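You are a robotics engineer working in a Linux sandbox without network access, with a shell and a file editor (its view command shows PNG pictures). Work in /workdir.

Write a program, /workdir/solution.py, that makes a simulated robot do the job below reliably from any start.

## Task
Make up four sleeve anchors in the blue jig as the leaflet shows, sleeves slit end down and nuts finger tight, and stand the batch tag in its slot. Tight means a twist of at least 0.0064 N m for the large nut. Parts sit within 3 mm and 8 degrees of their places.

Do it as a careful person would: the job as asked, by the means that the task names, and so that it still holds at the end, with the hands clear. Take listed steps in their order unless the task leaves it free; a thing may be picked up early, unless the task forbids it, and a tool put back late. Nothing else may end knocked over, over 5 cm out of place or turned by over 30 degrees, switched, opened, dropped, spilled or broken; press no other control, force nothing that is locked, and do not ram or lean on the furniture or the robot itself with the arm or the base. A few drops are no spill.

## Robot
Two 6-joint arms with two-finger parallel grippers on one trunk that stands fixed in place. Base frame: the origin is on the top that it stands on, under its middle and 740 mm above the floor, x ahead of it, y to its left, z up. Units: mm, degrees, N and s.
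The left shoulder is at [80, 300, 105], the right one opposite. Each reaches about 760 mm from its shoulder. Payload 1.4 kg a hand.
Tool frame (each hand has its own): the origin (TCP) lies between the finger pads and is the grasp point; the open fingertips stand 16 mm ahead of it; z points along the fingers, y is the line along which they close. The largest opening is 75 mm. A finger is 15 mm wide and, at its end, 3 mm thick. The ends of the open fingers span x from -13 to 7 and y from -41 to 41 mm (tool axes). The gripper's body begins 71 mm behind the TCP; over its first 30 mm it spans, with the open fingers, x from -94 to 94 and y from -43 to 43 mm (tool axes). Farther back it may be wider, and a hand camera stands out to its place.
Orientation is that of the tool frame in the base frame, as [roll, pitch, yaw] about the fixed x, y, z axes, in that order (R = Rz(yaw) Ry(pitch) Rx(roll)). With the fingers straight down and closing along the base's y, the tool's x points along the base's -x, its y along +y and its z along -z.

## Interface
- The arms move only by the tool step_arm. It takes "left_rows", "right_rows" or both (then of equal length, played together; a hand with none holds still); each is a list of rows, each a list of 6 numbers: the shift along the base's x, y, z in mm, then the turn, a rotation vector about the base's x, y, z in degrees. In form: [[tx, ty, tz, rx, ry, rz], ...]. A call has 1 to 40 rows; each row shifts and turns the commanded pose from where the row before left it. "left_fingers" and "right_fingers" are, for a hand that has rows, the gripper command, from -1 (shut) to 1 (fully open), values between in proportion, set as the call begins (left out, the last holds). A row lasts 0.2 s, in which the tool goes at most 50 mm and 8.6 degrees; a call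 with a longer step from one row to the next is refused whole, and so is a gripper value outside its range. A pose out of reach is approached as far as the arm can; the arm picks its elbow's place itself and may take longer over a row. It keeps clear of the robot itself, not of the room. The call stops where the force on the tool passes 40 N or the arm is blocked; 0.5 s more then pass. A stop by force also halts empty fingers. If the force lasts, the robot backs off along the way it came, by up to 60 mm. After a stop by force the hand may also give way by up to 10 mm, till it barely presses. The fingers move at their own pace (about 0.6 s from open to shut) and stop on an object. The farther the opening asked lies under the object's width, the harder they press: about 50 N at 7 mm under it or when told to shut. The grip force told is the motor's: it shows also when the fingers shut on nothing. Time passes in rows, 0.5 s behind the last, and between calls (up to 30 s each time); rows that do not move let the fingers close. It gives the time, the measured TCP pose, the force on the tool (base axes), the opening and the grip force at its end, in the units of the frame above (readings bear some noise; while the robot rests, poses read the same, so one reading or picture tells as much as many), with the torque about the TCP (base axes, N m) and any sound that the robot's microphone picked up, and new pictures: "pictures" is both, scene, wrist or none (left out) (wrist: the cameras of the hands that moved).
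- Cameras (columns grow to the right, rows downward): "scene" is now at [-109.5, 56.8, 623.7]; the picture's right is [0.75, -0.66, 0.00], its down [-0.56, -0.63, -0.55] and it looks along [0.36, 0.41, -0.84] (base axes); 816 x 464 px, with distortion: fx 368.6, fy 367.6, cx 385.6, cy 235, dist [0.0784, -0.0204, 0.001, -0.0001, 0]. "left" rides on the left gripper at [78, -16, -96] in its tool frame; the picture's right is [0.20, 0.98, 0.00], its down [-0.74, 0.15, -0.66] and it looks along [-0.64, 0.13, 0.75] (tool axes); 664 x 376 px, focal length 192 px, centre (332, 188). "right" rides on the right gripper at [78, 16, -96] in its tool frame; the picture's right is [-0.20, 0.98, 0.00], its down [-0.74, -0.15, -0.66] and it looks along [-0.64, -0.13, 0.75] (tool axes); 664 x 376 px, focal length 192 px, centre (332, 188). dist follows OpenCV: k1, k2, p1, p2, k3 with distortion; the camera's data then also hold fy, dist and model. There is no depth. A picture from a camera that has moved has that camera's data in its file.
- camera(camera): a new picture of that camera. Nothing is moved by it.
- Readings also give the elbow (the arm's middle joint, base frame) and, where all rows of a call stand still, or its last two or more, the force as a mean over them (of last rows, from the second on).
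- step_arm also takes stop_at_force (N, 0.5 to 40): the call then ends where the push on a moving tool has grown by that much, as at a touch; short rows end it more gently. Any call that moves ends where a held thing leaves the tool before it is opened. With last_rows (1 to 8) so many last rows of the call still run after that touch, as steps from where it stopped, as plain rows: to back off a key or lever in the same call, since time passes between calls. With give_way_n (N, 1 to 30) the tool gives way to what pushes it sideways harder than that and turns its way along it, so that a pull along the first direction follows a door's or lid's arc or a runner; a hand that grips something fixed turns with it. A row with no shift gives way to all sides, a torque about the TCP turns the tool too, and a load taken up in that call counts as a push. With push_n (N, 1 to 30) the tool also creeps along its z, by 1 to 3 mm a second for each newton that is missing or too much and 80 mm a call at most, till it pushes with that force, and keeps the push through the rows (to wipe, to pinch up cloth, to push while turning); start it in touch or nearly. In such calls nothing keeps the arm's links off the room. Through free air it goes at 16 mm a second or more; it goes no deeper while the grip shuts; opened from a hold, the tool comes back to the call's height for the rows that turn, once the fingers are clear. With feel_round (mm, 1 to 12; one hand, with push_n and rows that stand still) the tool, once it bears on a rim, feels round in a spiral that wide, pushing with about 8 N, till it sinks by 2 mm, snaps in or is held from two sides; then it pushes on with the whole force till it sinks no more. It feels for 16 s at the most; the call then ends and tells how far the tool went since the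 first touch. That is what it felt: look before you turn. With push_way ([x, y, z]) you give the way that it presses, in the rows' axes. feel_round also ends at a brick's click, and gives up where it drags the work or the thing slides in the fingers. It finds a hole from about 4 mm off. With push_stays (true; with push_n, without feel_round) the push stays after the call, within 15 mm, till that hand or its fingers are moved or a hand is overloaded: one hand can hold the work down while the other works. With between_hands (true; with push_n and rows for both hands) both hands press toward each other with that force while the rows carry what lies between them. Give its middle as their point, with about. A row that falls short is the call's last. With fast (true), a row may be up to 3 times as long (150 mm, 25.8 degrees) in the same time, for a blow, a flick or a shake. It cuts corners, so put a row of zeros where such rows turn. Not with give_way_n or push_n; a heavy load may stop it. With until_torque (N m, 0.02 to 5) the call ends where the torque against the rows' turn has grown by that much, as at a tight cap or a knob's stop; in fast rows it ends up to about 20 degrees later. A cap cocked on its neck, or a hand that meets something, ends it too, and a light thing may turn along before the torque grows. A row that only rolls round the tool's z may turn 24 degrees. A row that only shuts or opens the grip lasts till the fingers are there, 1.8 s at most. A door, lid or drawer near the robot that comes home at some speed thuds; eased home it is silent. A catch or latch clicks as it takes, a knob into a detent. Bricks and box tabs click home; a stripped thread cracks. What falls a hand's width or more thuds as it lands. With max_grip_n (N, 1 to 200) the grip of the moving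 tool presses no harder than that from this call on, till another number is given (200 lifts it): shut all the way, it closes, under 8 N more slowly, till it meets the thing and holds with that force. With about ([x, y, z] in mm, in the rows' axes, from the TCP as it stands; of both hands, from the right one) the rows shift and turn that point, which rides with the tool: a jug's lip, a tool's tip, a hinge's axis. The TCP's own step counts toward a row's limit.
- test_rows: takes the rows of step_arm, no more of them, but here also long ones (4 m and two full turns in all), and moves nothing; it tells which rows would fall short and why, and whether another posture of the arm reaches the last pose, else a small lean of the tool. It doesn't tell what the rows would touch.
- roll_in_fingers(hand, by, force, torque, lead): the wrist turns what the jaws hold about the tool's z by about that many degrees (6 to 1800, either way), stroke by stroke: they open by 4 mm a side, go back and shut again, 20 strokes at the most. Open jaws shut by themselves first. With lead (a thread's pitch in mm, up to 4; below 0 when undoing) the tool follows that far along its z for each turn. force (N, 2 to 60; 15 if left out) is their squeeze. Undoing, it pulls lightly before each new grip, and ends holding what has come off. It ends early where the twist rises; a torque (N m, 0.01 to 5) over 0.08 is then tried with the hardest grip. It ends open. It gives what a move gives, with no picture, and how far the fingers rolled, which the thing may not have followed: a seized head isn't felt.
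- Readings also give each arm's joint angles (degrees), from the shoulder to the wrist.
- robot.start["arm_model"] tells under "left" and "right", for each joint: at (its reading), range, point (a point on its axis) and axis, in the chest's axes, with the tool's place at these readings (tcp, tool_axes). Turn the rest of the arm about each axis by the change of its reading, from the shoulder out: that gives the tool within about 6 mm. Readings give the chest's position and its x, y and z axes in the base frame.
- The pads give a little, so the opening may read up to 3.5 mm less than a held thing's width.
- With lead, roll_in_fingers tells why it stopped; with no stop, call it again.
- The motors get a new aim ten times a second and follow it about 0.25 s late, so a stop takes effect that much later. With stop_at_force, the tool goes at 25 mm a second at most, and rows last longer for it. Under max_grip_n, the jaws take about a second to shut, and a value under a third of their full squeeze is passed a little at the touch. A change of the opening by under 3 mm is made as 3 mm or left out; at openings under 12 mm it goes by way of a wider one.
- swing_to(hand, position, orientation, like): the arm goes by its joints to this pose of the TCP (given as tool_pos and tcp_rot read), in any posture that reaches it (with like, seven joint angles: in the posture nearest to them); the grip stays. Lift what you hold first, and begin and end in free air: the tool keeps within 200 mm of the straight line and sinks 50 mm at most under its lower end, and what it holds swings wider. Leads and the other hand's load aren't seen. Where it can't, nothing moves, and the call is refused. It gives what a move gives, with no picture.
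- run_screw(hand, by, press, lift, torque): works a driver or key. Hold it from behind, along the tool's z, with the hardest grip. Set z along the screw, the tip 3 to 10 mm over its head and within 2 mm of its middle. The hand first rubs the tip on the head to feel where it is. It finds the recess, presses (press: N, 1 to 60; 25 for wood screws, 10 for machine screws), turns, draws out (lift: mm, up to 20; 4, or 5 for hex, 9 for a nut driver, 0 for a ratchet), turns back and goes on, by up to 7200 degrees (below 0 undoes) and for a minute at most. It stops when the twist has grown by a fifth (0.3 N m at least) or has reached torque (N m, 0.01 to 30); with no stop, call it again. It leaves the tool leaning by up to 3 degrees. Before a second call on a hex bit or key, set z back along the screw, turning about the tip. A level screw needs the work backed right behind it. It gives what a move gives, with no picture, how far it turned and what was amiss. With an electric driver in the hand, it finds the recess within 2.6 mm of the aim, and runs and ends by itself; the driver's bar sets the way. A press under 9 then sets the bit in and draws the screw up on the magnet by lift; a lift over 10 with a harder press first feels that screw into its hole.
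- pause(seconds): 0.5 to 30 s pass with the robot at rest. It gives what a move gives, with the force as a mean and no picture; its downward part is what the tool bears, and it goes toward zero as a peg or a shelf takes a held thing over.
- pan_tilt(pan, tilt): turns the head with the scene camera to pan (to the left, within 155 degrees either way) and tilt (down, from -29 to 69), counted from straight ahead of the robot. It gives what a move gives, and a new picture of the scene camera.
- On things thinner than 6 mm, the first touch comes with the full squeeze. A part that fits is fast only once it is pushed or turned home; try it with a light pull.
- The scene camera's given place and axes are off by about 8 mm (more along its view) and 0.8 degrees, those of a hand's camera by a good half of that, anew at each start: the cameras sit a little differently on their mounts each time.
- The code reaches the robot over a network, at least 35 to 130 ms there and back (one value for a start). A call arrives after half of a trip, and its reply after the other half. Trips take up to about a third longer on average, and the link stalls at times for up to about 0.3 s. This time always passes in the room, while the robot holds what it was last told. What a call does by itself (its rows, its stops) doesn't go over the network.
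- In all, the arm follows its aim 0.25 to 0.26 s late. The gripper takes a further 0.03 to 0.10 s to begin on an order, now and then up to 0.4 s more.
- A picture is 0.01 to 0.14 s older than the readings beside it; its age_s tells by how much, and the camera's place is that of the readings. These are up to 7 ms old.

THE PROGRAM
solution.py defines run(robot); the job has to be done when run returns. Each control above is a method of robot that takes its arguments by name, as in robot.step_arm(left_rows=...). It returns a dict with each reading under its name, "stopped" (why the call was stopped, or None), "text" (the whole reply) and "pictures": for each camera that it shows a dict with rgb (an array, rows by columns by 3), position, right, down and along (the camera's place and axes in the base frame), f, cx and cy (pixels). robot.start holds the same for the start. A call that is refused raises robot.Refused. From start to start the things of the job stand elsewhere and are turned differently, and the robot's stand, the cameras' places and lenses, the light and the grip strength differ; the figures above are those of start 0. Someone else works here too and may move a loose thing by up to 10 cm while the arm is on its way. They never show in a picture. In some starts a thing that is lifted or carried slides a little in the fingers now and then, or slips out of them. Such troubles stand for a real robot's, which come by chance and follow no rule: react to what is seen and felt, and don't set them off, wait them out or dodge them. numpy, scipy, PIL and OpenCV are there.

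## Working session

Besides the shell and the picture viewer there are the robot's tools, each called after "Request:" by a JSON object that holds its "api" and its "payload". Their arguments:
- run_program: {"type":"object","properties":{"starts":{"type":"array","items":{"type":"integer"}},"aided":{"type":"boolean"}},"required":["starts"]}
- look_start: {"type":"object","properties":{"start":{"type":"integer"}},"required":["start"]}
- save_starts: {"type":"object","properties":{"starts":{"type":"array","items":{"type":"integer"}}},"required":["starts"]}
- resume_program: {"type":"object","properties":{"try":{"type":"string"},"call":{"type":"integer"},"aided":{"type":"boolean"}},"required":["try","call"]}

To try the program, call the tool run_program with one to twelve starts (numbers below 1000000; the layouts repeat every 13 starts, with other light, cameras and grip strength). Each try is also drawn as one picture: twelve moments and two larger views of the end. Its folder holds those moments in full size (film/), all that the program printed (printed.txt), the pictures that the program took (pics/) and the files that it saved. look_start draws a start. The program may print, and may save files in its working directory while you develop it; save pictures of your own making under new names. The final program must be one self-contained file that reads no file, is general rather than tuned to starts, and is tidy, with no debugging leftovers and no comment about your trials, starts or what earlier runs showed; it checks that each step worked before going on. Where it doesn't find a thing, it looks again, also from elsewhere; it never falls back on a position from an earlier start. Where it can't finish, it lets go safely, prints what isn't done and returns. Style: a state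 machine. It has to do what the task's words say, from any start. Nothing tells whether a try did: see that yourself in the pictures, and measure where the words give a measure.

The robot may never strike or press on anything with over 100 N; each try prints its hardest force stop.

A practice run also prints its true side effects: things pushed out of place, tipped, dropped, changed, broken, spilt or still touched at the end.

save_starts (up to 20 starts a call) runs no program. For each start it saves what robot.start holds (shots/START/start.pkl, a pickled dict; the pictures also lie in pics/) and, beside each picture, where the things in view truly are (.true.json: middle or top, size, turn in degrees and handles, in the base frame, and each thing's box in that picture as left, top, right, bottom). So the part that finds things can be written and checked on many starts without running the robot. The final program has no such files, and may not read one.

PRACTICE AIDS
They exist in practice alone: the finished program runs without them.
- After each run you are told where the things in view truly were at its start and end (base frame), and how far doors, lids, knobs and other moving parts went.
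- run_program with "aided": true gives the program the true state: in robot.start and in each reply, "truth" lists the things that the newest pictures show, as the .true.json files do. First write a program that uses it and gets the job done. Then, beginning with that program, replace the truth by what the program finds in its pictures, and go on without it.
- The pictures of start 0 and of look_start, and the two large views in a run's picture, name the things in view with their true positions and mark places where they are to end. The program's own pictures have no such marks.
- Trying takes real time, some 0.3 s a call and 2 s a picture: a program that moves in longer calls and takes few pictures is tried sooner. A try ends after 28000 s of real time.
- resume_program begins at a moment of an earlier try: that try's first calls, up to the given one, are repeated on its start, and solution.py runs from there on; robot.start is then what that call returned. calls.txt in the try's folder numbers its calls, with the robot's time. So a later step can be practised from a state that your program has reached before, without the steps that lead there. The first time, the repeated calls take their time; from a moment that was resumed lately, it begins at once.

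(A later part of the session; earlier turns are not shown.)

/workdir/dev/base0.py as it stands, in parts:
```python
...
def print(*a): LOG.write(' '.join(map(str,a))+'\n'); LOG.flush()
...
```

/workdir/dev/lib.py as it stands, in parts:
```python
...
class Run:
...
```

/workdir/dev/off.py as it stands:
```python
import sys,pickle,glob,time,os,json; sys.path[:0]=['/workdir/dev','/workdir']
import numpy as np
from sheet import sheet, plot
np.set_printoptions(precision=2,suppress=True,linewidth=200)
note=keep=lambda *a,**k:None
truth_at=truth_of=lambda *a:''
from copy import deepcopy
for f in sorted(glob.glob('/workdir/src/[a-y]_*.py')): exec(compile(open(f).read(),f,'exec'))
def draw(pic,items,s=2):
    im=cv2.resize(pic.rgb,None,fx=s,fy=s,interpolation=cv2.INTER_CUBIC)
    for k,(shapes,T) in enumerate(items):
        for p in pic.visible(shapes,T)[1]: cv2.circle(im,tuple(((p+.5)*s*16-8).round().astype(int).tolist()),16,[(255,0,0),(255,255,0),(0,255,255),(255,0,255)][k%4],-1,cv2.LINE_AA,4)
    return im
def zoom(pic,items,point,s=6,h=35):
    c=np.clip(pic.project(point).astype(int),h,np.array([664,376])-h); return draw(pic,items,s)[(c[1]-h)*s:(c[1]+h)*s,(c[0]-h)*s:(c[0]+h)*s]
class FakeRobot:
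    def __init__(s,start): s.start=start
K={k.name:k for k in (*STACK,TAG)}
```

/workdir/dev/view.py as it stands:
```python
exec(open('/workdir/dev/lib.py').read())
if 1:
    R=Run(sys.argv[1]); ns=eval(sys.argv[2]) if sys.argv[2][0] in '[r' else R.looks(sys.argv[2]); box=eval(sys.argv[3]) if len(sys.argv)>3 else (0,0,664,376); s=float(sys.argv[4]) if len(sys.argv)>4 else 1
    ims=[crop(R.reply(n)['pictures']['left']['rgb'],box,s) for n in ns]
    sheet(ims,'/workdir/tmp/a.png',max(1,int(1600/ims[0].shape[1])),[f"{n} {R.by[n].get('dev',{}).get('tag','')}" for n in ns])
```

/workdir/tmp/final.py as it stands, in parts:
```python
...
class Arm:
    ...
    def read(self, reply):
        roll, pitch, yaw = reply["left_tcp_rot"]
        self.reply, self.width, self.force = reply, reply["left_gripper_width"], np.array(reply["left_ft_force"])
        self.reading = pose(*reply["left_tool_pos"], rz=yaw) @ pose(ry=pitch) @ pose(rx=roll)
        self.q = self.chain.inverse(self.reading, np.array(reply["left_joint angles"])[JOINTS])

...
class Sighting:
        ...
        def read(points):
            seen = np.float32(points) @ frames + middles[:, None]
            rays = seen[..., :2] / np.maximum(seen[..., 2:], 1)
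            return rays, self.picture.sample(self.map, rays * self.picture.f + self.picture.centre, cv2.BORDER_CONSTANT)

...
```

Request:
{"api": "run_program", "payload": {"starts": [65,66,67,68,70,71], "aided": true}}

```text
start 65: the program ran to its end; ended at 1034 s after 660 calls; force stops 0; side effects: none; picture: runs/031_start65/film.png
truly, at the start (base frame, mm): long anchor bolt middle [305.0, 93.0, 58.0], turned 114.0 degrees; long slit sleeve middle [329.0, 38.0, 46.0], turned 124.0 degrees; large washer middle [297.0, 581.0, 24.0], turned 92.0 degrees; long anchor bolt middle [254.0, 70.0, 58.0], turned 114.0 degrees; long slit sleeve middle [278.0, 15.0, 46.0], turned 89.0 degrees; large washer middle [241.0, 578.0, 24.0], turned 92.0 degrees; long anchor bolt middle [203.0, 47.0, 58.0], turned 114.0 degrees; long slit sleeve middle [227.0, -8.0, 46.0], turned 149.0 degrees; large washer middle [185.0, 576.0, 24.0], turned 92.0 degrees; long anchor bolt middle [151.0, 24.0, 58.0], turned 114.0 degrees; long slit sleeve middle [176.0, -31.0, 46.0], turned 114.0 degrees; large washer middle [129.0, 574.0, 24.0], turned 92.0 degrees; batch tag middle [70.0, 599.0, 42.0], turned 92.0 degrees; large nut middle [295.0, 637.0, 19.0], turned 92.0 degrees; large nut middle [239.0, 634.0, 19.0], turned 105.0 degrees; large nut middle [183.0, 632.0, 19.0], turned 118.0 degrees
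truly, at the end (base frame, mm): long anchor bolt middle [215.0, 226.0, 58.0], turned 170.0 degrees; long slit sleeve middle [215.0, 226.0, 57.0], turned -179.0 degrees; large washer middle [215.0, 226.0, 96.0], turned 13.0 degrees; long slit sleeve middle [215.0, 394.0, 57.0], turned 130.0 degrees; large washer middle [215.0, 394.0, 96.0], turned 67.0 degrees; long anchor bolt middle [215.0, 338.0, 58.0], turned 143.0 degrees; long slit sleeve middle [215.0, 338.0, 57.0], turned -179.0 degrees; large washer middle [215.0, 283.0, 96.0], turned -5.0 degrees; long slit sleeve middle [215.0, 282.0, 57.0], turned -150.0 degrees; large washer middle [215.0, 338.0, 96.0], turned 37.0 degrees; large nut middle [215.0, 226.0, 112.0], turned -88.0 degrees; large nut middle [215.0, 394.0, 112.0], turned -26.0 degrees; large nut middle [215.0, 282.0, 112.0], turned -7.0 degrees; large nut middle [215.0, 338.0, 112.0], turned 14.0 degrees; red box middle [215.0, -280.0, 21.0], turned -176.0 degrees; counter tray right front ear middle [307.0, -474.0, 2.0], turned to 0.0 degrees (shut 90.0, open 0.0)
truly, parts that move: counter tray right front ear turns from 90 (shut) to 0 (open) degrees: 0 at the start, 0 to 0 on the way, 0 at the end

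start 66: the program ran to its end; ended at 824 s after 558 calls; force stops 0; side effects: none; picture: runs/031_start66/film.png
truly, at the start (base frame, mm): long anchor bolt middle [330.0, 58.0, 58.0], turned 115.0 degrees; long slit sleeve middle [355.0, 3.0, 46.0], turned 125.0 degrees; large washer middle [356.0, 565.0, 24.0], turned 93.0 degrees; long anchor bolt middle [280.0, 34.0, 58.0], turned 115.0 degrees; long slit sleeve middle [305.0, -20.0, 46.0], turned 90.0 degrees; large washer middle [300.0, 562.0, 24.0], turned 93.0 degrees; long anchor bolt middle [229.0, 11.0, 58.0], turned 115.0 degrees; long slit sleeve middle [254.0, -44.0, 46.0], turned 150.0 degrees; large washer middle [244.0, 560.0, 24.0], turned 93.0 degrees; long anchor bolt middle [178.0, -12.0, 58.0], turned 115.0 degrees; long slit sleeve middle [203.0, -67.0, 46.0], turned 115.0 degrees; large washer middle [188.0, 557.0, 24.0], turned 93.0 degrees; batch tag middle [129.0, 582.0, 42.0], turned 93.0 degrees; large nut middle [353.0, 621.0, 19.0], turned 93.0 degrees; large nut middle [297.0, 618.0, 19.0], turned 106.0 degrees; large nut middle [241.0, 615.0, 19.0], turned 119.0 degrees
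truly, at the end (base frame, mm): long slit sleeve middle [215.0, 226.0, 57.0], turned -176.0 degrees; large washer middle [215.0, 225.0, 96.0], turned 25.0 degrees; long anchor bolt middle [215.0, 394.0, 58.0], turned 151.0 degrees; long slit sleeve middle [215.0, 394.0, 57.0], turned 125.0 degrees; large washer middle [214.0, 394.0, 96.0], turned 76.0 degrees; long slit sleeve middle [215.0, 282.0, 57.0], turned -112.0 degrees; large washer middle [215.0, 282.0, 96.0], turned 28.0 degrees; long slit sleeve middle [215.0, 339.0, 57.0], turned 151.0 degrees; large washer middle [215.0, 338.0, 96.0], turned 38.0 degrees; large nut middle [215.0, 226.0, 112.0], turned -85.0 degrees; large nut middle [215.0, 394.0, 112.0], turned -29.0 degrees; large nut middle [215.0, 282.0, 112.0], turned -8.0 degrees; large nut middle [215.0, 338.0, 112.0], turned 13.0 degrees; red box middle [215.0, -280.0, 21.0], turned -176.0 degrees; counter tray right front ear middle [307.0, -474.0, 2.0], turned to 0.0 degrees (shut 90.0, open 0.0); counter tray right inner wall middle [215.0, -406.0, 2.0], turned to 0.0 degrees (shut 90.0, open 0.0)
truly, parts that move: counter tray right front ear turns from 90 (shut) to 0 (open) degrees: 0 at the start, 0 to 0 on the way, 0 at the end; counter tray right inner wall turns from 90 (shut) to 0 (open) degrees: 0 at the start, 0 to 0 on the way, 0 at the end

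start 67: the program ran to its end; ended at 894 s after 595 calls; force stops 0; side effects: none; picture: runs/031_start67/film.png
truly, at the start (base frame, mm): long anchor bolt middle [280.0, -20.0, 58.0], turned 51.0 degrees; long slit sleeve middle [242.0, -67.0, 46.0], turned 61.0 degrees; large washer middle [352.0, 611.0, 24.0], turned 91.0 degrees; long anchor bolt middle [236.0, 15.0, 58.0], turned 51.0 degrees; long slit sleeve middle [198.0, -32.0, 46.0], turned 26.0 degrees; large washer middle [296.0, 610.0, 24.0], turned 91.0 degrees; long anchor bolt middle [192.0, 50.0, 58.0], turned 51.0 degrees; long slit sleeve middle [155.0, 3.0, 46.0], turned 86.0 degrees; large washer middle [240.0, 609.0, 24.0], turned 91.0 degrees; long anchor bolt middle [148.0, 85.0, 58.0], turned 51.0 degrees; long slit sleeve middle [111.0, 38.0, 46.0], turned 51.0 degrees; large washer middle [184.0, 608.0, 24.0], turned 91.0 degrees; batch tag middle [125.0, 635.0, 42.0], turned 91.0 degrees; large nut middle [351.0, 667.0, 19.0], turned 91.0 degrees; large nut middle [295.0, 666.0, 19.0], turned 104.0 degrees; large nut middle [239.0, 665.0, 19.0], turned 117.0 degrees
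truly, at the end (base frame, mm): long anchor bolt middle [215.0, 226.0, 58.0], turned 121.0 degrees; long slit sleeve middle [215.0, 226.0, 57.0], turned 138.0 degrees; large washer middle [214.0, 226.0, 96.0], turned 32.0 degrees; long slit sleeve middle [215.0, 394.0, 57.0], turned 85.0 degrees; large washer middle [214.0, 394.0, 96.0], turned 71.0 degrees; long anchor bolt middle [215.0, 282.0, 58.0], turned 149.0 degrees; long slit sleeve middle [215.0, 282.0, 57.0], turned -166.0 degrees; large washer middle [215.0, 281.0, 96.0], turned 24.0 degrees; long slit sleeve middle [215.0, 338.0, 57.0], turned 91.0 degrees; large washer middle [215.0, 338.0, 96.0], turned 34.0 degrees; large nut middle [215.0, 226.0, 112.0], turned -27.0 degrees; large nut middle [215.0, 394.0, 112.0], turned -27.0 degrees; large nut middle [215.0, 282.0, 112.0], turned -66.0 degrees; large nut middle [215.0, 338.0, 112.0], turned -45.0 degrees; red box middle [215.0, -280.0, 21.0], turned -176.0 degrees; counter tray right front ear middle [307.0, -474.0, 2.0], turned to 0.0 degrees (shut 90.0, open 0.0)
truly, parts that move: counter tray right front ear turns from 90 (shut) to 0 (open) degrees: 0 at the start, 0 to 0 on the way, 0 at the end

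start 68: the program ran to its end; ended at 493 s after 248 calls; force stops 0; side effects: batch sleeve on the floor; picture: runs/031_start68/film.png
truly, at the start (base frame, mm): long anchor bolt middle [270.0, 123.0, 58.0], turned 84.0 degrees; long slit sleeve middle [264.0, 64.0, 46.0], turned 94.0 degrees; large washer middle [295.0, 560.0, 24.0], turned 87.0 degrees; long anchor bolt middle [215.0, 129.0, 58.0], turned 84.0 degrees; long slit sleeve middle [208.0, 69.0, 46.0], turned 59.0 degrees; large washer middle [239.0, 563.0, 24.0], turned 87.0 degrees; long anchor bolt middle [159.0, 135.0, 58.0], turned 84.0 degrees; long slit sleeve middle [153.0, 75.0, 46.0], turned 119.0 degrees; large washer middle [183.0, 566.0, 24.0], turned 87.0 degrees; long anchor bolt middle [103.0, 141.0, 58.0], turned 84.0 degrees; long slit sleeve middle [97.0, 81.0, 46.0], turned 84.0 degrees; large washer middle [127.0, 568.0, 24.0], turned 87.0 degrees; batch tag middle [70.0, 599.0, 42.0], turned 87.0 degrees; large nut middle [297.0, 616.0, 19.0], turned 87.0 degrees; large nut middle [241.0, 619.0, 19.0], turned 100.0 degrees; large nut middle [185.0, 622.0, 19.0], turned 113.0 degrees
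truly, at the end (base frame, mm): long anchor bolt middle [215.0, 226.0, 58.0], turned 141.0 degrees; long slit sleeve middle [264.0, 64.0, 46.0], turned 94.0 degrees; large washer middle [295.0, 560.0, 24.0], turned 87.0 degrees; long anchor bolt middle [215.0, 394.0, 58.0], turned 113.0 degrees; long slit sleeve middle [208.0, 70.0, 46.0], turned 59.0 degrees; large washer middle [239.0, 563.0, 24.0], turned 87.0 degrees; long anchor bolt middle [215.0, 282.0, 58.0], turned 176.0 degrees; large washer middle [183.0, 566.0, 24.0], turned 87.0 degrees; long anchor bolt middle [215.0, 338.0, 58.0], turned 101.0 degrees; long slit sleeve middle [215.0, 338.0, 57.0], turned -140.0 degrees; large washer middle [127.0, 568.0, 24.0], turned 87.0 degrees; batch tag middle [70.0, 599.0, 42.0], turned 87.0 degrees; large nut middle [297.0, 616.0, 19.0], turned 87.0 degrees; large nut middle [185.0, 622.0, 19.0], turned 113.0 degrees; large nut middle [129.0, 624.0, 19.0], turned 126.0 degrees; red box middle [215.0, -280.0, 21.0], turned -176.0 degrees
Stopping: a sleeve has gone astray and was not found.
Not done: the sleeve at -28 mm along the jig.
Not done: the sleeve at 84 mm along the jig.
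Not done: the sleeve at -84 mm along the jig.
Not done: the washer at 28 mm along the jig.
Not done: the washer at -28 mm along the jig.
Not done: the washer at 84 mm along the jig.
Not done: the washer at -84 mm along the jig.
Not done: the nut at 28 mm along the jig.
Not done: the nut at -28 mm along the jig.
Not done: the nut at 84 mm along the jig.
Not done: the nut at -84 mm along the jig.
Not done: the tag at 151 mm along the jig.

start 70: the program ran to its end; ended at 911 s after 605 calls; force stops 0; side effects: none; picture: runs/031_start70/film.png
truly, at the start (base frame, mm): long anchor bolt middle [358.0, 35.0, 58.0], turned 96.0 degrees; long slit sleeve middle [364.0, -25.0, 46.0], turned 106.0 degrees; large washer middle [253.0, 547.0, 24.0], turned 101.0 degrees; long anchor bolt middle [302.0, 29.0, 58.0], turned 96.0 degrees; long slit sleeve middle [308.0, -30.0, 46.0], turned 71.0 degrees; large washer middle [198.0, 536.0, 24.0], turned 101.0 degrees; long anchor bolt middle [246.0, 24.0, 58.0], turned 96.0 degrees; long slit sleeve middle [252.0, -36.0, 46.0], turned 131.0 degrees; large washer middle [143.0, 526.0, 24.0], turned 101.0 degrees; long anchor bolt middle [191.0, 18.0, 58.0], turned 96.0 degrees; long slit sleeve middle [197.0, -42.0, 46.0], turned 96.0 degrees; large washer middle [88.0, 515.0, 24.0], turned 101.0 degrees; batch tag middle [26.0, 531.0, 42.0], turned 101.0 degrees; large nut middle [242.0, 602.0, 19.0], turned 101.0 degrees; large nut middle [187.0, 591.0, 19.0], turned 114.0 degrees; large nut middle [132.0, 580.0, 19.0], turned 127.0 degrees
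truly, at the end (base frame, mm): long slit sleeve middle [215.0, 226.0, 57.0], turned 170.0 degrees; large washer middle [216.0, 227.0, 96.0], turned 33.0 degrees; long slit sleeve middle [215.0, 394.0, 57.0], turned 107.0 degrees; large washer middle [215.0, 393.0, 96.0], turned 73.0 degrees; long slit sleeve middle [215.0, 282.0, 57.0], turned -132.0 degrees; large washer middle [215.0, 282.0, 96.0], turned 26.0 degrees; long slit sleeve middle [215.0, 338.0, 57.0], turned 130.0 degrees; large washer middle [215.0, 338.0, 96.0], turned 31.0 degrees; large nut middle [215.0, 226.0, 112.0], turned -85.0 degrees; large nut middle [215.0, 394.0, 112.0], turned -28.0 degrees; large nut middle [215.0, 282.0, 112.0], turned -67.0 degrees; large nut middle [215.0, 338.0, 112.0], turned -46.0 degrees; red box middle [215.0, -280.0, 21.0], turned -176.0 degrees; counter tray right front ear middle [307.0, -474.0, 2.0], turned to 0.0 degrees (shut 90.0, open 0.0); counter tray right inner wall middle [215.0, -406.0, 2.0], turned to 0.0 degrees (shut 90.0, open 0.0); counter tray right outer wall middle [215.0, -470.0, 2.0], turned to 0.0 degrees (shut 90.0, open 0.0)
truly, parts that move: counter tray right front ear turns from 90 (shut) to 0 (open) degrees: 0 at the start, 0 to 0 on the way, 0 at the end; counter tray right inner wall turns from 90 (shut) to 0 (open) degrees: 0 at the start, 0 to 0 on the way, 0 at the end; counter tray right outer wall turns from 90 (shut) to 0 (open) degrees: 0 at the start, 0 to 0 on the way, 0 at the end

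start 71: the program ran to its end; ended at 858 s after 582 calls; force stops 0; side effects: none; picture: runs/031_start71/film.png
truly, at the start (base frame, mm): long anchor bolt middle [287.0, -99.0, 58.0], turned 72.0 degrees; long slit sleeve middle [269.0, -157.0, 46.0], turned 82.0 degrees; long anchor bolt middle [234.0, -82.0, 58.0], turned 72.0 degrees; long slit sleeve middle [215.0, -139.0, 46.0], turned 47.0 degrees; large washer middle [195.0, 447.0, 24.0], turned 85.0 degrees; long anchor bolt middle [180.0, -65.0, 58.0], turned 72.0 degrees; long slit sleeve middle [162.0, -122.0, 46.0], turned 107.0 degrees; large washer middle [140.0, 453.0, 24.0], turned 85.0 degrees; long anchor bolt middle [127.0, -48.0, 58.0], turned 72.0 degrees; long slit sleeve middle [109.0, -105.0, 46.0], turned 72.0 degrees; large washer middle [84.0, 458.0, 24.0], turned 85.0 degrees; batch tag middle [29.0, 491.0, 42.0], turned 85.0 degrees; large nut middle [256.0, 498.0, 19.0], turned 85.0 degrees; large nut middle [201.0, 503.0, 19.0], turned 98.0 degrees; large nut middle [145.0, 508.0, 19.0], turned 111.0 degrees; large nut middle [89.0, 514.0, 19.0], turned 124.0 degrees
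truly, at the end (base frame, mm): long anchor bolt middle [215.0, 126.0, 58.0], turned 123.0 degrees; long slit sleeve middle [215.0, 126.0, 57.0], turned 140.0 degrees; large washer middle [215.0, 126.0, 96.0], turned -1.0 degrees; long anchor bolt middle [215.0, 294.0, 58.0], turned 176.0 degrees; long slit sleeve middle [215.0, 294.0, 57.0], turned 153.0 degrees; large washer middle [215.0, 294.0, 96.0], turned 33.0 degrees; long slit sleeve middle [215.0, 182.0, 57.0], turned -174.0 degrees; large washer middle [216.0, 182.0, 96.0], turned -36.0 degrees; long slit sleeve middle [215.0, 238.0, 57.0], turned 175.0 degrees; large washer middle [215.0, 239.0, 96.0], turned -44.0 degrees; batch tag middle [205.0, 360.0, 36.0], turned 90.0 degrees; large nut middle [215.0, 126.0, 112.0], turned -107.0 degrees; large nut middle [215.0, 294.0, 112.0], turned -61.0 degrees; large nut middle [215.0, 182.0, 112.0], turned -96.0 degrees; large nut middle [215.0, 238.0, 112.0], turned -80.0 degrees; red box middle [215.0, -380.0, 21.0], turned -176.0 degrees
```

```bash
cd /workdir; grep -E "^[A-Z]" runs/031_start68/dev.txt | tail -22; grep -B32 -A12 DROPPED runs/031_start68/dev.txt | cut -c1-190; python3 - <<'E'
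exec(open('/workdir/dev/lib.py').read())
R=Run('031_start68')
n0=[e['n'] for e in R.L if 'left the' in (e['reply'].get('stopped') or '')]
print(n0)
for n in range(n0[0]-2,n0[0]+8):
    e=R.by[n]; print(n,e['call'],e['reply'].get('time'),[(t['centre'],t['yaw'],t['tilt']) for t in e['reply'].get('truth',[]) if 'sleeve' in t['name']])
print(R.by[n0[0]]['reply']['text'][:600])
E
```

```text
REACH sleeve (0, 28) t 220.00
TAKE sleeve (0, 28) t 223.60
LIFT sleeve (0, 28) t 231.20
CARRY sleeve (0, 28) t 235.00
AIM sleeve (0, 28) t 241.60
INSERT sleeve (0, 28) t 248.50
SEAT sleeve (0, 28) t 252.50
CHECK sleeve (0, 28) t 265.10
JUDGE sleeve (0, 28) t 268.10
ADVANCE sleeve (0, 28) t 268.10
CHOOSE sleeve (0, 28) t 268.10
APPROACH sleeve (0, -28) t 268.10
REACH sleeve (0, -28) t 274.00
TAKE sleeve (0, -28) t 277.00
LIFT sleeve (0, -28) t 283.70
CARRY sleeve (0, -28) t 287.50
DROPPED stopped in row 20 (left hand): the held thing left the tool; the commanded pose is now the measured one
LOST sleeve (0, -28) t 292.30
MISSING sleeve (0, -28) t 293.60
SEARCH sleeve (0, -28) t 293.60
GIVEUP a sleeve has gone astray and was not found
FINISH sleeve (0, -28) t 484.60
      . 182 [224.12 341.08 139.04] F [-1.3 -1.  -1.4] w 30.80  
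  [182] sleeve check: h91 jig 61/214 shift [ 0.11 -0.14 -0.01]
    inspect 0.76/69 [-0.05 -0.07  2.41  0.06  0.05  0.  ] ('TRUTH', [215.0, 338.0, 57.0], -140.0, 1)
JUDGE sleeve (0, 28) t 268.10
ADVANCE sleeve (0, 28) t 268.10
CHOOSE sleeve (0, 28) t 268.10
APPROACH sleeve (0, -28) t 268.10
    travel legs 1 gap 15.26
      . 183 [173.16 140.44 162.58] F [ 0.4  1.4 -1.3] w 30.80  
  [183] sleeve watch: h95 shift [-0.01 -0.    0.01]
    find rack (np.float64(0.69), 403) None [198.7  104.53 354.91]
REACH sleeve (0, -28) t 274.00
    turn 42.00 room 5.00 r 167.27
    grip lean 20 jig turn 0.00 r 247.13 at [ 0.  0. 46.]
    travel legs 1 gap 14.95
      . 186 [166.53  75.56 115.67] F [-0.4  0.3  1.8] w 30.80  
  [186] sleeve above: h97 rack 75/356 shift [ 0.08  0.15 -0.21]
TAKE sleeve (0, -28) t 277.00
      . 187 [166.65  76.14  59.48] F [-0.2  0.3  0.2] w 30.80  
      . 188 [167.44  77.05  53.76] F [-0.9 -0.4  1.8] w 30.80  
      . 189 [167.65  77.06  53.66] F [-0.7 -0.3  1.5] w 30.80  
  [189] sleeve around: h97 rack 75/268 shift [-0.24 -0.24 -0.56]
      . 190 [167.22  76.74  53.12] F [-1.5  0.7  2.3] w 15.10  
LIFT sleeve (0, -28) t 283.70
      . 191 [167.85  77.61  81.41] F [-0.1  0.3 -2.9] w 15.10  
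      . 192 [168.75  78.94 171.11] F [-1.5  1.3 -2.9] w 15.10  
  [192] sleeve lifted: shift [0. 0. 0.]
    gauge 0.87/39 20 [ 0.32  0.09  0.23  0.06 -0.33  0.  ] other 0.87/39 20 [ 0.32  0.09  0.23  0.06 -0.33  0.  ] ('TRUTH', [-16.7, -1.7, -0.5], 1)
CARRY sleeve (0, -28) t 287.50
    turn 42.00 room 10 r 167.26
    travel legs 1 gap 36.84
      . 194 [283.31 275.43 177.08] F [ 1.6 -2.3  0.7] w 0.00 stopped in row 20 (left hand): the held thing left the tool; the commanded pose is now the measured one 
DROPPED stopped in row 20 (left hand): the held thing left the tool; the commanded pose is now the measured one
LOST sleeve (0, -28) t 292.30
      . 195 [283.12 275.23 177.06] F [-0.2  0.2 -0.3] w 31.10  
MISSING sleeve (0, -28) t 293.60
SEARCH sleeve (0, -28) t 293.60
    travel legs 1 gap 49.56
      . 196 [262.18 278.06 165.86] F [-1.1 -0.6 -1.5] w 31.10  
  [196] sight: h94 shift [ 0. -0.  0.]
    travel legs 1 gap 47.20
      . 197 [259.99 341.65 168.27] F [-1.3 -1.1 -1.5] w 31.10  
  [197] sight: h94 shift [ 0. -0. -0.]
    travel legs 1 gap 43.80
      . 198 [245.37 213.29 168.2 ] F [1.9 1.1 2. ] w 31.10  
[194]
192 step_arm 287.5 [([264.0, 64.0, 46.0], 94.0, 0), ([208.0, 70.0, 46.0], 59.0, 0), ([152.0, 78.0, 164.0], 119.0, 1), ([215.0, 338.0, 57.0], -140.0, 1)]
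193 test_rows None [([264.0, 64.0, 46.0], 94.0, 0), ([208.0, 70.0, 46.0], 59.0, 0), ([152.0, 78.0, 164.0], 119.0, 1), ([215.0, 338.0, 57.0], -140.0, 1)]
194 step_arm 292.3 [([264.0, 64.0, 46.0], 94.0, 0), ([208.0, 70.0, 46.0], 59.0, 0), ([260.0, 245.0, 42.0], -136.0, 12), ([215.0, 338.0, 57.0], -140.0, 1)]
195 step_arm 293.6 [([264.0, 64.0, 46.0], 94.0, 0), ([208.0, 70.0, 46.0], 59.0, 0), ([428.0, 182.0, -6.0], 170.0, 71), ([215.0, 338.0, 57.0], -140.0, 1)]
196 step_arm 296.9 [([264.0, 64.0, 46.0], 94.0, 0), ([208.0, 70.0, 46.0], 59.0, 0), ([654.0, 295.0, -732.0], 129.0, 90), ([215.0, 338.0, 57.0], -140.0, 1)]
197 step_arm 298.6 [([264.0, 64.0, 46.0], 94.0, 0), ([208.0, 70.0, 46.0], 59.0, 0), ([654.0, 295.0, -732.0], 129.0, 90), ([215.0, 338.0, 57.0], -140.0, 1)]
198 step_arm 301.0 [([264.0, 64.0, 46.0], 94.0, 0), ([208.0, 70.0, 46.0], 59.0, 0), ([654.0, 295.0, -732.0], 129.0, 90), ([215.0, 338.0, 57.0], -140.0, 1)]
199 test_rows None [([264.0, 64.0, 46.0], 94.0, 0), ([208.0, 70.0, 46.0], 59.0, 0), ([654.0, 295.0, -732.0], 129.0, 90), ([215.0, 338.0, 57.0], -140.0, 1)]
200 test_rows None [([264.0, 64.0, 46.0], 94.0, 0), ([208.0, 70.0, 46.0], 59.0, 0), ([654.0, 295.0, -732.0], 129.0, 90), ([215.0, 338.0, 57.0], -140.0, 1)]
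201 test_rows None [([264.0, 64.0, 46.0], 94.0, 0), ([208.0, 70.0, 46.0], 59.0, 0), ([654.0, 295.0, -732.0], 129.0, 90), ([215.0, 338.0, 57.0], -140.0, 1)]
time: 292.3
left_tool_pos: [270.5, 272.8, 171.9]
left_tcp_rot: [178.6, 16.1, -146.6]
left_ft_force: [1.6, -2.3, 0.7]
left_wrist_torque: [0.0, -0.04, -0.02]
left_gripper_width: 0.0
left_finger_force: 40.4
left_joint angles: [8.8, -15.0, 0.0, 105.8, 78.0, 101.8, 41.3]
left_elbow: [12.1, 306.8, 360.0]
right_tool_pos: [395.3, -295.4, 129.5]
right_tcp_rot: [179.6, -1.3, 179.9]
right_ft_force: [-0.6, 0.8, 0.8]
right_wrist_torque: [0.0, 0.02, 0.02]
right_gripper_width: 75.1
right_finger_force: 0.1
right_joint angles: [0.5, 25.5, 0.0, 72.4, 83.3, 89.6, 0.6]
right_elbow: [194.0, -299.2, 342.9]
left joi
```

```bash
cd /workdir; N=6 dev/sum.sh runs/031_* | cut -c1-330 | grep -v "twist"; grep -E "MISSING|REFIT|RETRY|GIVEUP" runs/031_*/dev.txt; grep -h "pull [0-9]" runs/031_*/dev.txt | awk '{printf "%s ",$6}'
```

```text
== runs/031_start65
   slide tag     gauge 0.75/39 16 [ 0.31 -0.3  -3.93 -0.22 -0.22  0.01] other 0.77/40 17 [ 0.33 -0.36 -2.32 -0.21 -0.32  0.01] ('TRUTH', [12.6, 1.2, -0.7], 2)
   slide tag     gauge 0.68/32 11 [ 0.15 -0.26 -3.95 -0.19 -0.03  0.  ] other 0.68/32 11 [ 0.14 -0.26 -4.01 -0.19 -0.03  0.  ] ('TRUTH', [12.2, 2.0, -0.4], 2)
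   gauge min {'bolt': 0.58, 'sleeve': 0.65, 'washer': 0.73, 'nut': 0.47, 'tag': 0.54} jig [38, 43, 43] holder [58, 60, 62]
   inspect {'bolt': ['0.67:2.5', '0.77:1.1', '0.84:2.5', '0.78:1.1'], 'sleeve': ['0.58:2.4', '0.63:2.4', '0.67:2.5', '0.76:1.1'], 'washer': ['0.77:2.4', '0.81:1.0', '0.71:2.4', '0.62:1.0'], 'tag': ["0.90:-0.7 -0.09  -0.42  -0.65   1.1   -0.36 -89.98 ('TRUTH', [204.0, 460.0, 36.0], 90.0, 0)"]}
   seat {'bolt': [0.2, 0.6, 0.9, 0.1], 'sleeve': [0.6, 0.3, 0.4, 0.0], 'washer': [-0.5, 0.2, 0.3, 0.3], 'tag': [-0.4]}
== runs/031_start66
   gauge min {'bolt': 0.67, 'sleeve': 0.78, 'washer': 0.82, 'nut': 0.6, 'tag': 0.8} jig [43, 51, 55] holder [65, 66, 68]
   inspect {'bolt': ['0.74:2.4', '0.77:1.1', '0.84:2.5', '0.87:1.1'], 'sleeve': ['0.70:1.0', '0.73:2.2', '0.74:2.3', '0.81:1.0'], 'washer': ['0.76:2.6', '0.78:1.1', '0.83:1.0', '0.73:1.0'], 'tag': ["0.89:-0.5 -0.11  -0.07  -0.46   0.17   0.05 -89.81 ('TRUTH', [205.0, 460.0, 36.0], 90.0, 0)"]}
   seat {'bolt': [0.8, 0.7, 1.1, 0.1], 'sleeve': [0.9, 0.7, 0.5, 0.3], 'washer': [0.0, 0.9, 0.2, -0.2], 'tag': [-1.0]}
== runs/031_start67
   gauge min {'bolt': 0.7, 'sleeve': 0.72, 'washer': 0.82, 'nut': 0.57, 'tag': 0.73} jig [49, 51, 54] holder [54, 59, 59]
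   inspect {'bolt': ['0.70:3.5', '0.81:1.0', '0.81:2.3', '0.85:1.1'], 'sleeve': ['0.74:1.1', '0.75:1.0', '0.74:1.0', '0.80:1.1'], 'washer': ['0.81:1.0', '0.79:1.1', '0.81:0.9', '0.65:2.5'], 'tag': ["0.67:-2.0 -0.33  -0.04  -2.02   1.56  -1.02 -89.74 ('TRUTH', [203.0, 460.0, 36.0], 90.0, 4)"]}
   seat {'bolt': [0.3, 0.3, 0.8, 0.4], 'sleeve': [0.7, 0.3, 0.4, -0.2], 'washer': [-0.6, 0.1, 0.2, 0.4], 'tag': [-1.1]}
== runs/031_start68
DROPPED stopped in row 20 (left hand): the held thing left the tool; the commanded pose is now the measured one
LOST sleeve (0, -28) t 292.30
   slide sleeve     gauge 0.54/39 8 [ 0.27 -0.19 -0.05 -0.13 -0.23 -0.  ] other 0.85/53 26 [  0.17  -0.2  -16.08  -0.1   -0.07  -0.  ] ('TRUTH', [-16.2, -4.2, -20.1], 2)
   slide sleeve     gauge 0.78/53 23 [  0.28  -0.14 -16.24  -0.08  -0.19   0.  ] other 0.83/52 25 [  1.    -0.06 -17.4   -0.02  -0.82   0.  ] ('TRUTH', [-9.9, -1.6, -2.6], 2)
   slide sleeve     gauge 0.78/52 22 [  0.33  -0.15 -16.25  -0.1   -0.22  -0.  ] other 0.82/52 25 [  1.04  -0.07 -17.4   -0.03  -0.86  -0.  ] ('TRUTH', [-10.1, -1.1, -2.8], 2)
   slide sleeve     gauge 0.72/53 20 [  0.22  -0.16 -16.3   -0.07  -0.1   -0.  ] other 0.76/53 22 [  0.58  -0.13 -17.5   -0.06  -0.37   0.  ] ('TRUTH', [-10.6, -0.9, -2.9], 2)
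   gauge min {'bolt': 0.75, 'sleeve': 0.76} jig [61, 61, 61] holder [62, 63, 64]
   inspect {'bolt': ['0.77:2.3', '0.82:1.1', '0.86:2.4', '0.85:2.2'], 'sleeve': ['0.76:2.4']}
   seat {'bolt': [-0.1, 0.3, 0.3, 0.4], 'sleeve': [5.1]}
== runs/031_start70
   slide tag     gauge 0.70/36 12 [ 0.41 -0.33 -0.06 -0.24 -0.36  0.01] other 0.76/36 15 [ 0.5  -0.17 -4.08 -0.03 -0.43  0.01] ('TRUTH', [-1.9, -0.6, -5.5], 3)
   slide tag     gauge 0.73/35 13 [ 0.37 -0.28 -0.15 -0.2  -0.36  0.01] other 0.78/36 16 [ 0.4  -0.18 -4.06 -0.08 -0.36  0.01] ('TRUTH', [-2.8, -1.1, -4.9], 3)
   slide tag     gauge 0.80/36 16 [ 0.39 -0.32 -0.24 -0.22 -0.34  0.01] other 0.86/36 18 [ 0.52 -0.17 -4.07 -0.04 -0.46  0.01] ('TRUTH', [-2.1, -1.8, -5.4], 3)
   slide tag     gauge 0.49/29 4 [-0.06 -0.17 -0.3  -0.15  0.07 -0.  ] other 0.71/30 11 [ 0.   -0.05 -6.04 -0.03 -0.01  0.  ] ('TRUTH', [-2.5, -1.5, -4.4], 3)
   slide tag     gauge 0.75/47 19 [ 1.53  0.03  0.19 -0.08 -0.43 -0.  ] other 0.87/49 26 [  1.66   0.13 -11.86   0.03  -0.59   0.  ] ('TRUTH', [-1.5, -0.1, 3.8], 17)
   slide tag     gauge 0.71/53 19 [  1.49   0.28 -11.7    0.15  -0.34  -0.  ] other 0.94/47 28 [ 1.51 -0.07  3.93 -0.05 -0.34  0.  ] ('TRUTH', [-1.5, -1.3, 15.4], 1)
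   slide tag     gauge 0.96/46 28 [ 1.5  -0.07  3.91 -0.07 -0.32  0.  ] other 0.96/46 28 [ 1.5  -0.07  3.97 -0.07 -0.32  0.  ] ('TRUTH', [-2.4, -0.7, 0.3], 1)
   slide tag     gauge 0.93/47 27 [ 1.47 -0.07  3.88 -0.07 -0.3  -0.  ] other 0.93/47 27 [ 1.47 -0.08  3.96 -0.07 -0.3   0.  ] ('TRUTH', [-2.1, -1.4, -0.7], 0)
   gauge min {'bolt': 0.71, 'sleeve': 0.76, 'washer': 0.77, 'nut': 0.52, 'tag': 0.71} jig [39, 43, 43] holder [60, 60, 60]
   inspect {'bolt': ['0.80:2.4', '0.74:1.2', '0.85:2.4', '0.83:2.3'], 'sleeve': ['0.74:2.5', '0.62:1.1', '0.75:1.1', '0.82:1.0'], 'washer': ['0.75:1.1', '0.68:1.0', '0.67:1.1', '0.74:0.9'], 'tag': ["0.86:5.2  0.21   7.33   5.24  12.53  15.2  -88.96 ('TRUTH', [205.0, 459.0, 42.0], 90.0, 18)", "0.68:5.7 -0.14   9.39   5.7   15.3  
   seat {'bolt': [0.7, 0.8, 1.1, 0.7], 'sleeve': [1.2, 0.6, 0.8, 0.1], 'washer': [0.9, 0.4, 0.9, 0.4], 'tag': [10.2, -0.7]}
== runs/031_start71
   slide tag     gauge 0.55/26 5 [0.01 0.03 0.74 0.06 0.12 0.  ] other 0.64/25 7 [-0.05 -0.1  -6.08 -0.06  0.09 -0.  ] ('TRUTH', [-4.1, -3.9, -1.2], 0)
   gauge min {'bolt': 0.63, 'sleeve': 0.76, 'washer': 0.75, 'nut': 0.59, 'tag': 0.64} jig [53, 53, 54] holder [57, 59, 60]
   inspect {'bolt': ['0.83:1.2', '0.89:2.3', '0.75:2.5', '0.87:2.3'], 'sleeve': ['0.78:1.0', '0.85:1.0', '0.73:2.4', '0.77:1.1'], 'washer': ['0.71:0.9', '0.63:1.0', '0.71:1.0', '0.65:1.1'], 'tag': ["0.86:-0.5 -0.19  -0.17  -0.51   0.9   -0.36 -89.82 ('TRUTH', [205.0, 360.0, 36.0], 90.0, 0)"]}
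   seat {'bolt': [0.9, 0.9, 1.2, 0.7], 'sleeve': [1.3, 1.1, 1.2, 1.0], 'washer': [-0.9, 0.1, 0.3, 0.7], 'tag': [0.2]}
runs/031_start65/dev.txt:MISSING nut (0, -28) t 696.10
runs/031_start65/dev.txt:MISSING nut (0, -28) t 736.70
runs/031_start65/dev.txt:MISSING nut (0, -28) t 778.30
runs/031_start68/dev.txt:MISSING sleeve (0, -28) t 293.60
runs/031_start68/dev.txt:GIVEUP a sleeve has gone astray and was not found
runs/031_start70/dev.txt:    REFIT
15.04 9.12 13.65 10.67 15.05 10.69 12.15 15.09 15.12 12.10 12.16 15.02 15.09 12.16 15.03 10.54 8.94 13.49 15.22 15.16 
```

```bash
cd /workdir; for r in runs/0*; do [ -f $r/dev.txt ] || continue; n=$(grep -c "^LIFT" $r/dev.txt); [ $n -gt 0 ] || continue; grep -q "^DROP " $r/dev.txt && continue; echo -n "$(basename $r):$n/$(grep -c DROPPED $r/dev.txt) "; done; echo; grep -vE "^      \. " runs/031_start65/dev.txt | awk '/APPROACH nut \(0, -28\)/{f=1} /AIM nut \(0, -28\)/{f=0} f' | grep -vE "travel|sight:" | cut -c1-200
```

```text
016_start1:17/0 017_start0:12/0 018_start2:17/0 019_start4:5/1 019_start5:17/0 019_start6:8/0 019_start7:17/0 021_start16:17/0 021_start17:17/0 021_start19:17/0 021_start21:17/0 021_start22:17/0 021_start23:17/0 021_start24:14/0 021_start25:17/0 027_start43:17/0 027_start45:17/0 027_start53:17/0 027_start54:17/0 029_start24:17/0 029_start26:17/0 029_start35:17/0 029_start4:17/0 030_start17:16/0 030_start24:16/0 030_start35:16/0 030_start60:18/0 031_start65:17/0 031_start66:17/0 031_start67:17/0 031_start68:6/1 031_start70:18/0 031_start71:17/0 
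APPROACH nut (0, -28) t 682.50
  [456] nut watch: h97 shift [ 0.    0.01 -0.  ]
    find board (np.float64(0.68), 232) None [177.   600.12   3.05]
REACH nut (0, -28) t 690.10
    turn 30.00 room 5.00 r 142.99
    grip lean 0 jig turn 21.58 r 345.95 at [-0.   0.  17.5]
  [459] nut above: h97 board 84/124 shift [-0.04  0.33 -0.52]
    locate 0.53/76 [ 0.58 -0.41  0.22  0.02  0.02 -4.5 ] ('TRUTH', [182.0, 629.0, 19.0], 119.0, 0)
    turn 30.00 room 5.00 r 143.03
    grip lean 0 jig turn 17.16 r 346.26 at [-0.   0.  17.5]
  [462] nut above: h97 board 85/131 shift [-0.29  0.19 -0.17]
    locate 0.01/75 [-0.01  0.   -0.    0.    0.   15.  ] 
MISSING nut (0, -28) t 696.10
SEARCH nut (0, -28) t 698.60
    likeliest [ 85.31 623.49  16.7 ] 3.70 0.81
    examine [ 85.94 621.77  19.67] axis [-0.  0.  1.] settled True support 0.27 ['0.58/76', '0.40/78', '0.50/76']
    truth [([97.0, 622.0, 19.0], 123.0, 0)]
REACH nut (0, -28) t 726.80
    turn 30.00 room 6.50 r 142.87
    grip lean 0 jig turn -55.37 r 322.91 at [ 0.   0.  17.5]
  [475] nut above: h97 board 65/167 shift [0.23 0.25 0.03]
    locate 0.55/77 [ 1.24 -0.19  0.02  0.01  0.03  4.68] ('TRUTH', [97.0, 622.0, 19.0], 123.0, 0)
    turn 30.00 room 6.50 r 142.88
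    grip lean 0 jig turn -50.50 r 323.05 at [ 0.   0.  17.5]
  [478] nut above: h96 board 67/164 shift [ 0.3  -0.3   0.06]
    locate 0.57/75 [ 0.09 -0.05 -0.04 -0.    0.01 -4.93] ('TRUTH', [97.0, 622.0, 19.0], 123.0, 0)
TAKE nut (0, -28) t 732.70
  [481] nut around: h74 board 62/157 shift [-0.24  0.21 -0.21]
    locate 0.25/76 [ -0.52   0.48   0.01   0.    -0.01 -19.82] ('TRUTH', [97.0, 622.0, 19.0], 123.0, 0)
MISSING nut (0, -28) t 736.70
SEARCH nut (0, -28) t 740.00
    likeliest [ 86.37 623.16  17.08] 4.60 1.69
    examine [ 85.81 621.72  19.46] axis [0. 0. 1.] settled True support 0.23 ['0.60/71', '0.36/77', '0.49/76']
    truth [([97.0, 622.0, 19.0], 123.0, 0)]
REACH nut (0, -28) t 768.30
    turn 30.00 room 8.00 r 142.78
    grip lean 0 jig turn -55.33 r 322.84 at [ 0.   0.  17.5]
  [494] nut above: h97 board 69/165 shift [0.07 0.22 0.03]
    locate 0.61/77 [ 1.23 -0.19  0.   -0.    0.02 -0.01] ('TRUTH', [97.0, 622.0, 19.0], 123.0, 0)
    turn 30.00 room 8.00 r 142.78
    grip lean 0 jig turn -55.16 r 323.13 at [ 0.   0.  17.5]
  [497] nut above: h97 board 69/165 shift [ 0.03 -0.06 -0.07]
    locate 0.58/77 [ 0.07  0.08 -0.05  0.    0.01  0.2 ] ('TRUTH', [97.0, 622.0, 19.0], 123.0, 0)
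TAKE nut (0, -28) t 774.20
  [500] nut around: h72 board 64/157 shift [0.01 0.04 0.03]
    locate 0.23/74 [-0.46  0.62 -0.03 -0.    0.   10.09] ('TRUTH', [97.0, 622.0, 19.0], 123.0, 0)
MISSING nut (0, -28) t 778.30
SEARCH nut (0, -28) t 781.40
    likeliest [ 86.24 622.97  16.95] 2.75 1.72
    examine [ 86.08 621.39  19.49] axis [-0.  0.  1.] settled True support 0.25 ['0.56/71', '0.38/77', '0.49/74']
    truth [([97.0, 622.0, 19.0], 123.0, 0)]
REACH nut (0, -28) t 810.00
    turn 30.00 room 9.50 r 142.64
    grip lean 0 jig turn -55.17 r 322.54 at [-0.   0.  17.5]
  [513] nut above: h97 board 68/165 shift [0.02 0.02 0.01]
    locate 0.59/77 [ 0.95 -0.32 -0.01 -0.    0.03  0.45] ('TRUTH', [97.0, 622.0, 19.0], 123.0, 0)
    turn 30.00 room 9.50 r 142.63
    grip lean 0 jig turn -54.55 r 322.78 at [ 0.   0.  17.5]
  [516] nut above: h97 board 67/165 shift [ 0.03 -0.03 -0.05]
    locate 0.54/77 [-0.31  0.16 -0.04 -0.    0.01  4.79] ('TRUTH', [97.0, 622.0, 19.0], 123.0, 0)
TAKE nut (0, -28) t 815.90
  [519] nut around: h82 board 67/156 shift [ 0.15 -0.1  -0.01]
    locate 0.35/73 [-0.35  0.68  0.01 -0.01 -0.   14.98] ('TRUTH', [97.0, 622.0, 19.0], 123.0, 0)
LIFT nut (0, -28) t 823.20
  [523] nut lifted: shift [0. 0. 0.]
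    gauge 0.47/46 6 [-0.27  0.04 -0.05  0.01 -0.12  0.03] other 0.47/46 6 [-0.27  0.04 -0.05  0.01 -0.12  0.03] ('TRUTH', [11.0, 0.9, -0.4], 1)
CARRY nut (0, -28) t 827.20
    turn 30.00 room 10 r 142.63
  [525] nut near: jig 74/173 shift [-0.03  0.38 -0.37]
    gauge 0.58/46 10 [-0.28  0.05 -0.11  0.02 -0.08 -0.09] other 0.57/46 10 [-0.3   0.04 -0.08  0.02 -0.08 -0.1 ] ('TRUTH', [12.7, 2.6, -0.0], 1)
```

```bash
cd /workdir; grep -vE "^      \. " runs/031_start70/dev.txt | awk '/APPROACH tag/{f=1} f' | grep -vE "travel|sight:" | cut -c1-200; python3 dev/view.py 031_start70 "tag " "(212,40,240,220)" 1.3
```

```text
APPROACH tag (np.float64(-10.1), np.float64(150.55)) t 792.80
  [524] tag watch: shift [0. 0. 0.]
    find board (np.float64(0.69), 232) None [145.58 555.9   11.12]
REACH tag (np.float64(-10.1), np.float64(150.55)) t 800.50
    turn 42.16 room 5.00 r 218.31
    grip lean 0 jig turn 3.22 r 234.99 at [ 0.  0. 44.]
  [527] tag above: board 66/200 shift [ 0.13 -0.01 -0.17]
TAKE tag (np.float64(-10.1), np.float64(150.55)) t 803.90
  [530] tag around: board 69/161 shift [-0.31  0.13  0.18]
LIFT tag (np.float64(-10.1), np.float64(150.55)) t 810.00
  [533] tag lifted: shift [0. 0. 0.]
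    gauge 0.70/36 12 [ 0.41 -0.33 -0.06 -0.24 -0.36  0.01] other 0.76/36 15 [ 0.5  -0.17 -4.08 -0.03 -0.43  0.01] ('TRUTH', [-1.9, -0.6, -5.5], 3)
CARRY tag (np.float64(-10.1), np.float64(150.55)) t 813.00
    turn 42.16 room 10 r 218.31
  [535] tag near: jig 52/152 shift [-0.45  0.39  0.33]
    gauge 0.73/35 13 [ 0.37 -0.28 -0.15 -0.2  -0.36  0.01] other 0.78/36 16 [ 0.4  -0.18 -4.06 -0.08 -0.36  0.01] ('TRUTH', [-2.8, -1.1, -4.9], 3)
AIM tag (np.float64(-10.1), np.float64(150.55)) t 817.50
  [536] tag high: jig 64/67 shift [ 0.39 -0.16 -0.09]
    gauge 0.80/36 16 [ 0.39 -0.32 -0.24 -0.22 -0.34  0.01] other 0.86/36 18 [ 0.52 -0.17 -4.07 -0.04 -0.46  0.01] ('TRUTH', [-2.1, -1.8, -5.4], 3)
  [539] tag hover: jig 58/57 shift [0. 0. 0.]
    gauge 0.49/29 4 [-0.06 -0.17 -0.3  -0.15  0.07 -0.  ] other 0.71/30 11 [ 0.   -0.05 -6.04 -0.03 -0.01  0.  ] ('TRUTH', [-2.5, -1.5, -4.4], 3)
INSERT tag (np.float64(-10.1), np.float64(150.55)) t 823.20
    down 26 err [1.02 0.95 0.22] [0. 0.]
    down 24 err [-0.03  1.03  0.83] [0. 0.]
    down 22 err [1.2  0.68 1.05] [0. 0.]
    down 19 err [0.38 1.34 1.25] [0. 0.]
    down 16 err [0.99 1.13 3.25] [0. 0.]
SEAT tag (np.float64(-10.1), np.float64(150.55)) t 830.70
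    down 12 err [1.1  1.13 7.05] [0. 0.]
    down 14.05 err [0.1  1.   4.91] [1.5 0. ]
    down 13.97 err [0.69 0.11 4.99] [0.  1.5]
    down 13.95 err [2.29 1.5  5.1 ] [-1.5  0. ]
    down 14.06 err [1.41 2.12 5.1 ] [-0.  -1.5]
    seated 19.16 9
CHECK tag (np.float64(-10.1), np.float64(150.55)) t 837.20
  [558] tag check: jig 53/216 shift [-0.21  0.07 -0.07]
    inspect 0.86/44 [  0.21   7.33   5.24  12.53  15.2  -88.96] ('TRUTH', [205.0, 459.0, 42.0], 90.0, 18)
  [560] tag check: jig 43/267 shift [-0.18 -0.26 -0.1 ]
    inspect 0.68/44 [ -0.14   9.39   5.7   15.3   16.22 -88.71] ('TRUTH', [205.0, 459.0, 42.0], 90.0, 18)
  [562] tag check: jig 43/272 shift [ 0.14 -0.29 -0.14]
    inspect 0.69/46 [ -0.09   7.65  11.09  12.95  12.96 -89.32] ('TRUTH', [205.0, 459.0, 42.0], 90.0, 18)
  [564] tag check: jig 54/144 shift [-0.29  0.26 -0.04]
    inspect 0.88/37 [  0.25   7.8    2.13  13.03  13.57 -89.64] ('TRUTH', [205.0, 459.0, 42.0], 90.0, 18)
JUDGE tag (np.float64(-10.1), np.float64(150.55)) t 853.30
    REFIT
REACH tag (np.float64(-10.1), np.float64(150.55)) t 853.30
    turn 42.15 room 6.50 r 218.45
    grip lean -20 jig turn 39.99 r 227.75 at [-20.  -0.  52.]
  [567] tag above: jig 60/141 shift [0.25 0.07 0.07]
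    locate 0.74/41 [ 1.54  0.38  0.   -0.12  0.82  0.35] ('TRUTH', [205.0, 459.0, 42.0], 90.0, 18)
TAKE tag (np.float64(-10.1), np.float64(150.55)) t 858.20
  [570] tag around: jig 59/123 shift [-0.25  0.31  0.13]
    locate 0.81/30 [-1.34 -0.31  0.    0.22 -0.2  -0.06] ('TRUTH', [205.0, 459.0, 42.0], 90.0, 18)
LIFT tag (np.float64(-10.1), np.float64(150.55)) t 865.80
  [575] tag lifted: shift [0. 0. 0.]
    gauge 0.75/47 19 [ 1.53  0.03  0.19 -0.08 -0.43 -0.  ] other 0.87/49 26 [  1.66   0.13 -11.86   0.03  -0.59   0.  ] ('TRUTH', [-1.5, -0.1, 3.8], 17)
CARRY tag (np.float64(-10.1), np.float64(150.55)) t 868.90
    turn 42.16 room 10 r 218.45
  [577] tag near: jig 79/78 shift [ 0.47  0.23 -0.06]
    gauge 0.71/53 19 [  1.49   0.28 -11.7    0.15  -0.34  -0.  ] other 0.94/47 28 [ 1.51 -0.07  3.93 -0.05 -0.34  0.  ] ('TRUTH', [-1.5, -1.3, 15.4], 1)
AIM tag (np.float64(-10.1), np.float64(150.55)) t 872.00
  [578] tag high: jig 69/78 shift [ 0.02  0.42 -0.18]
    gauge 0.96/46 28 [ 1.5  -0.07  3.91 -0.07 -0.32  0.  ] other 0.96/46 28 [ 1.5  -0.07  3.97 -0.07 -0.32  0.  ] ('TRUTH', [-2.4, -0.7, 0.3], 1)
  [583] tag hover: jig 73/75 shift [ 0.15 -0.07 -0.06]
    gauge 0.93/47 27 [ 1.47 -0.07  3.88 -0.07 -0.3  -0.  ] other 0.93/47 27 [ 1.47 -0.08  3.96 -0.07 -0.3   0.  ] ('TRUTH', [-2.1, -1.4, -0.7], 0)
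INSERT tag (np.float64(-10.1), np.float64(150.55)) t 878.40
    down 26 err [0.33 0.77 1.22] [0. 0.]
    down 24 err [-0.1  -0.27 -0.28] [0. 0.]
    down 22 err [0.57 0.96 0.44] [0. 0.]
    down 19 err [0.39 0.63 0.84] [0. 0.]
    down 16 err [0.54 0.47 1.03] [0. 0.]
SEAT tag (np.float64(-10.1), np.float64(150.55)) t 885.80
    down 12 err [0.3  1.22 0.91] [0. 0.]
    down 8 err [0.08 0.53 0.38] [0. 0.]
    down 4 err [-0.3   0.73  4.27] [0. 0.]
    seated 8.27 9
CHECK tag (np.float64(-10.1), np.float64(150.55)) t 890.50
  [600] tag check: jig 53/221 shift [-0.18  0.01 -0.16]
    inspect 0.95/25 [ -0.14   0.08  16.     0.05  -0.44 -89.91] ('TRUTH', [205.0, 461.0, 36.0], 90.0, 0)
  [602] tag check: jig 44/267 shift [ 0.08 -0.03  0.03]
    inspect 0.73/44 [  0.01  -0.27  -0.44   0.38   1.46 -89.71] ('TRUTH', [205.0, 461.0, 36.0], 90.0, 0)
JUDGE tag (np.float64(-10.1), np.float64(150.55)) t 902.10
ADVANCE tag (np.float64(-10.1), np.float64(150.55)) t 902.10
CHOOSE tag (np.float64(-10.1), np.float64(150.55)) t 903.70
FINISH tag (np.float64(-10.1), np.float64(150.55)) t 903.70
  [605] end: jig 0/0 shift [0. 0. 0.]
```

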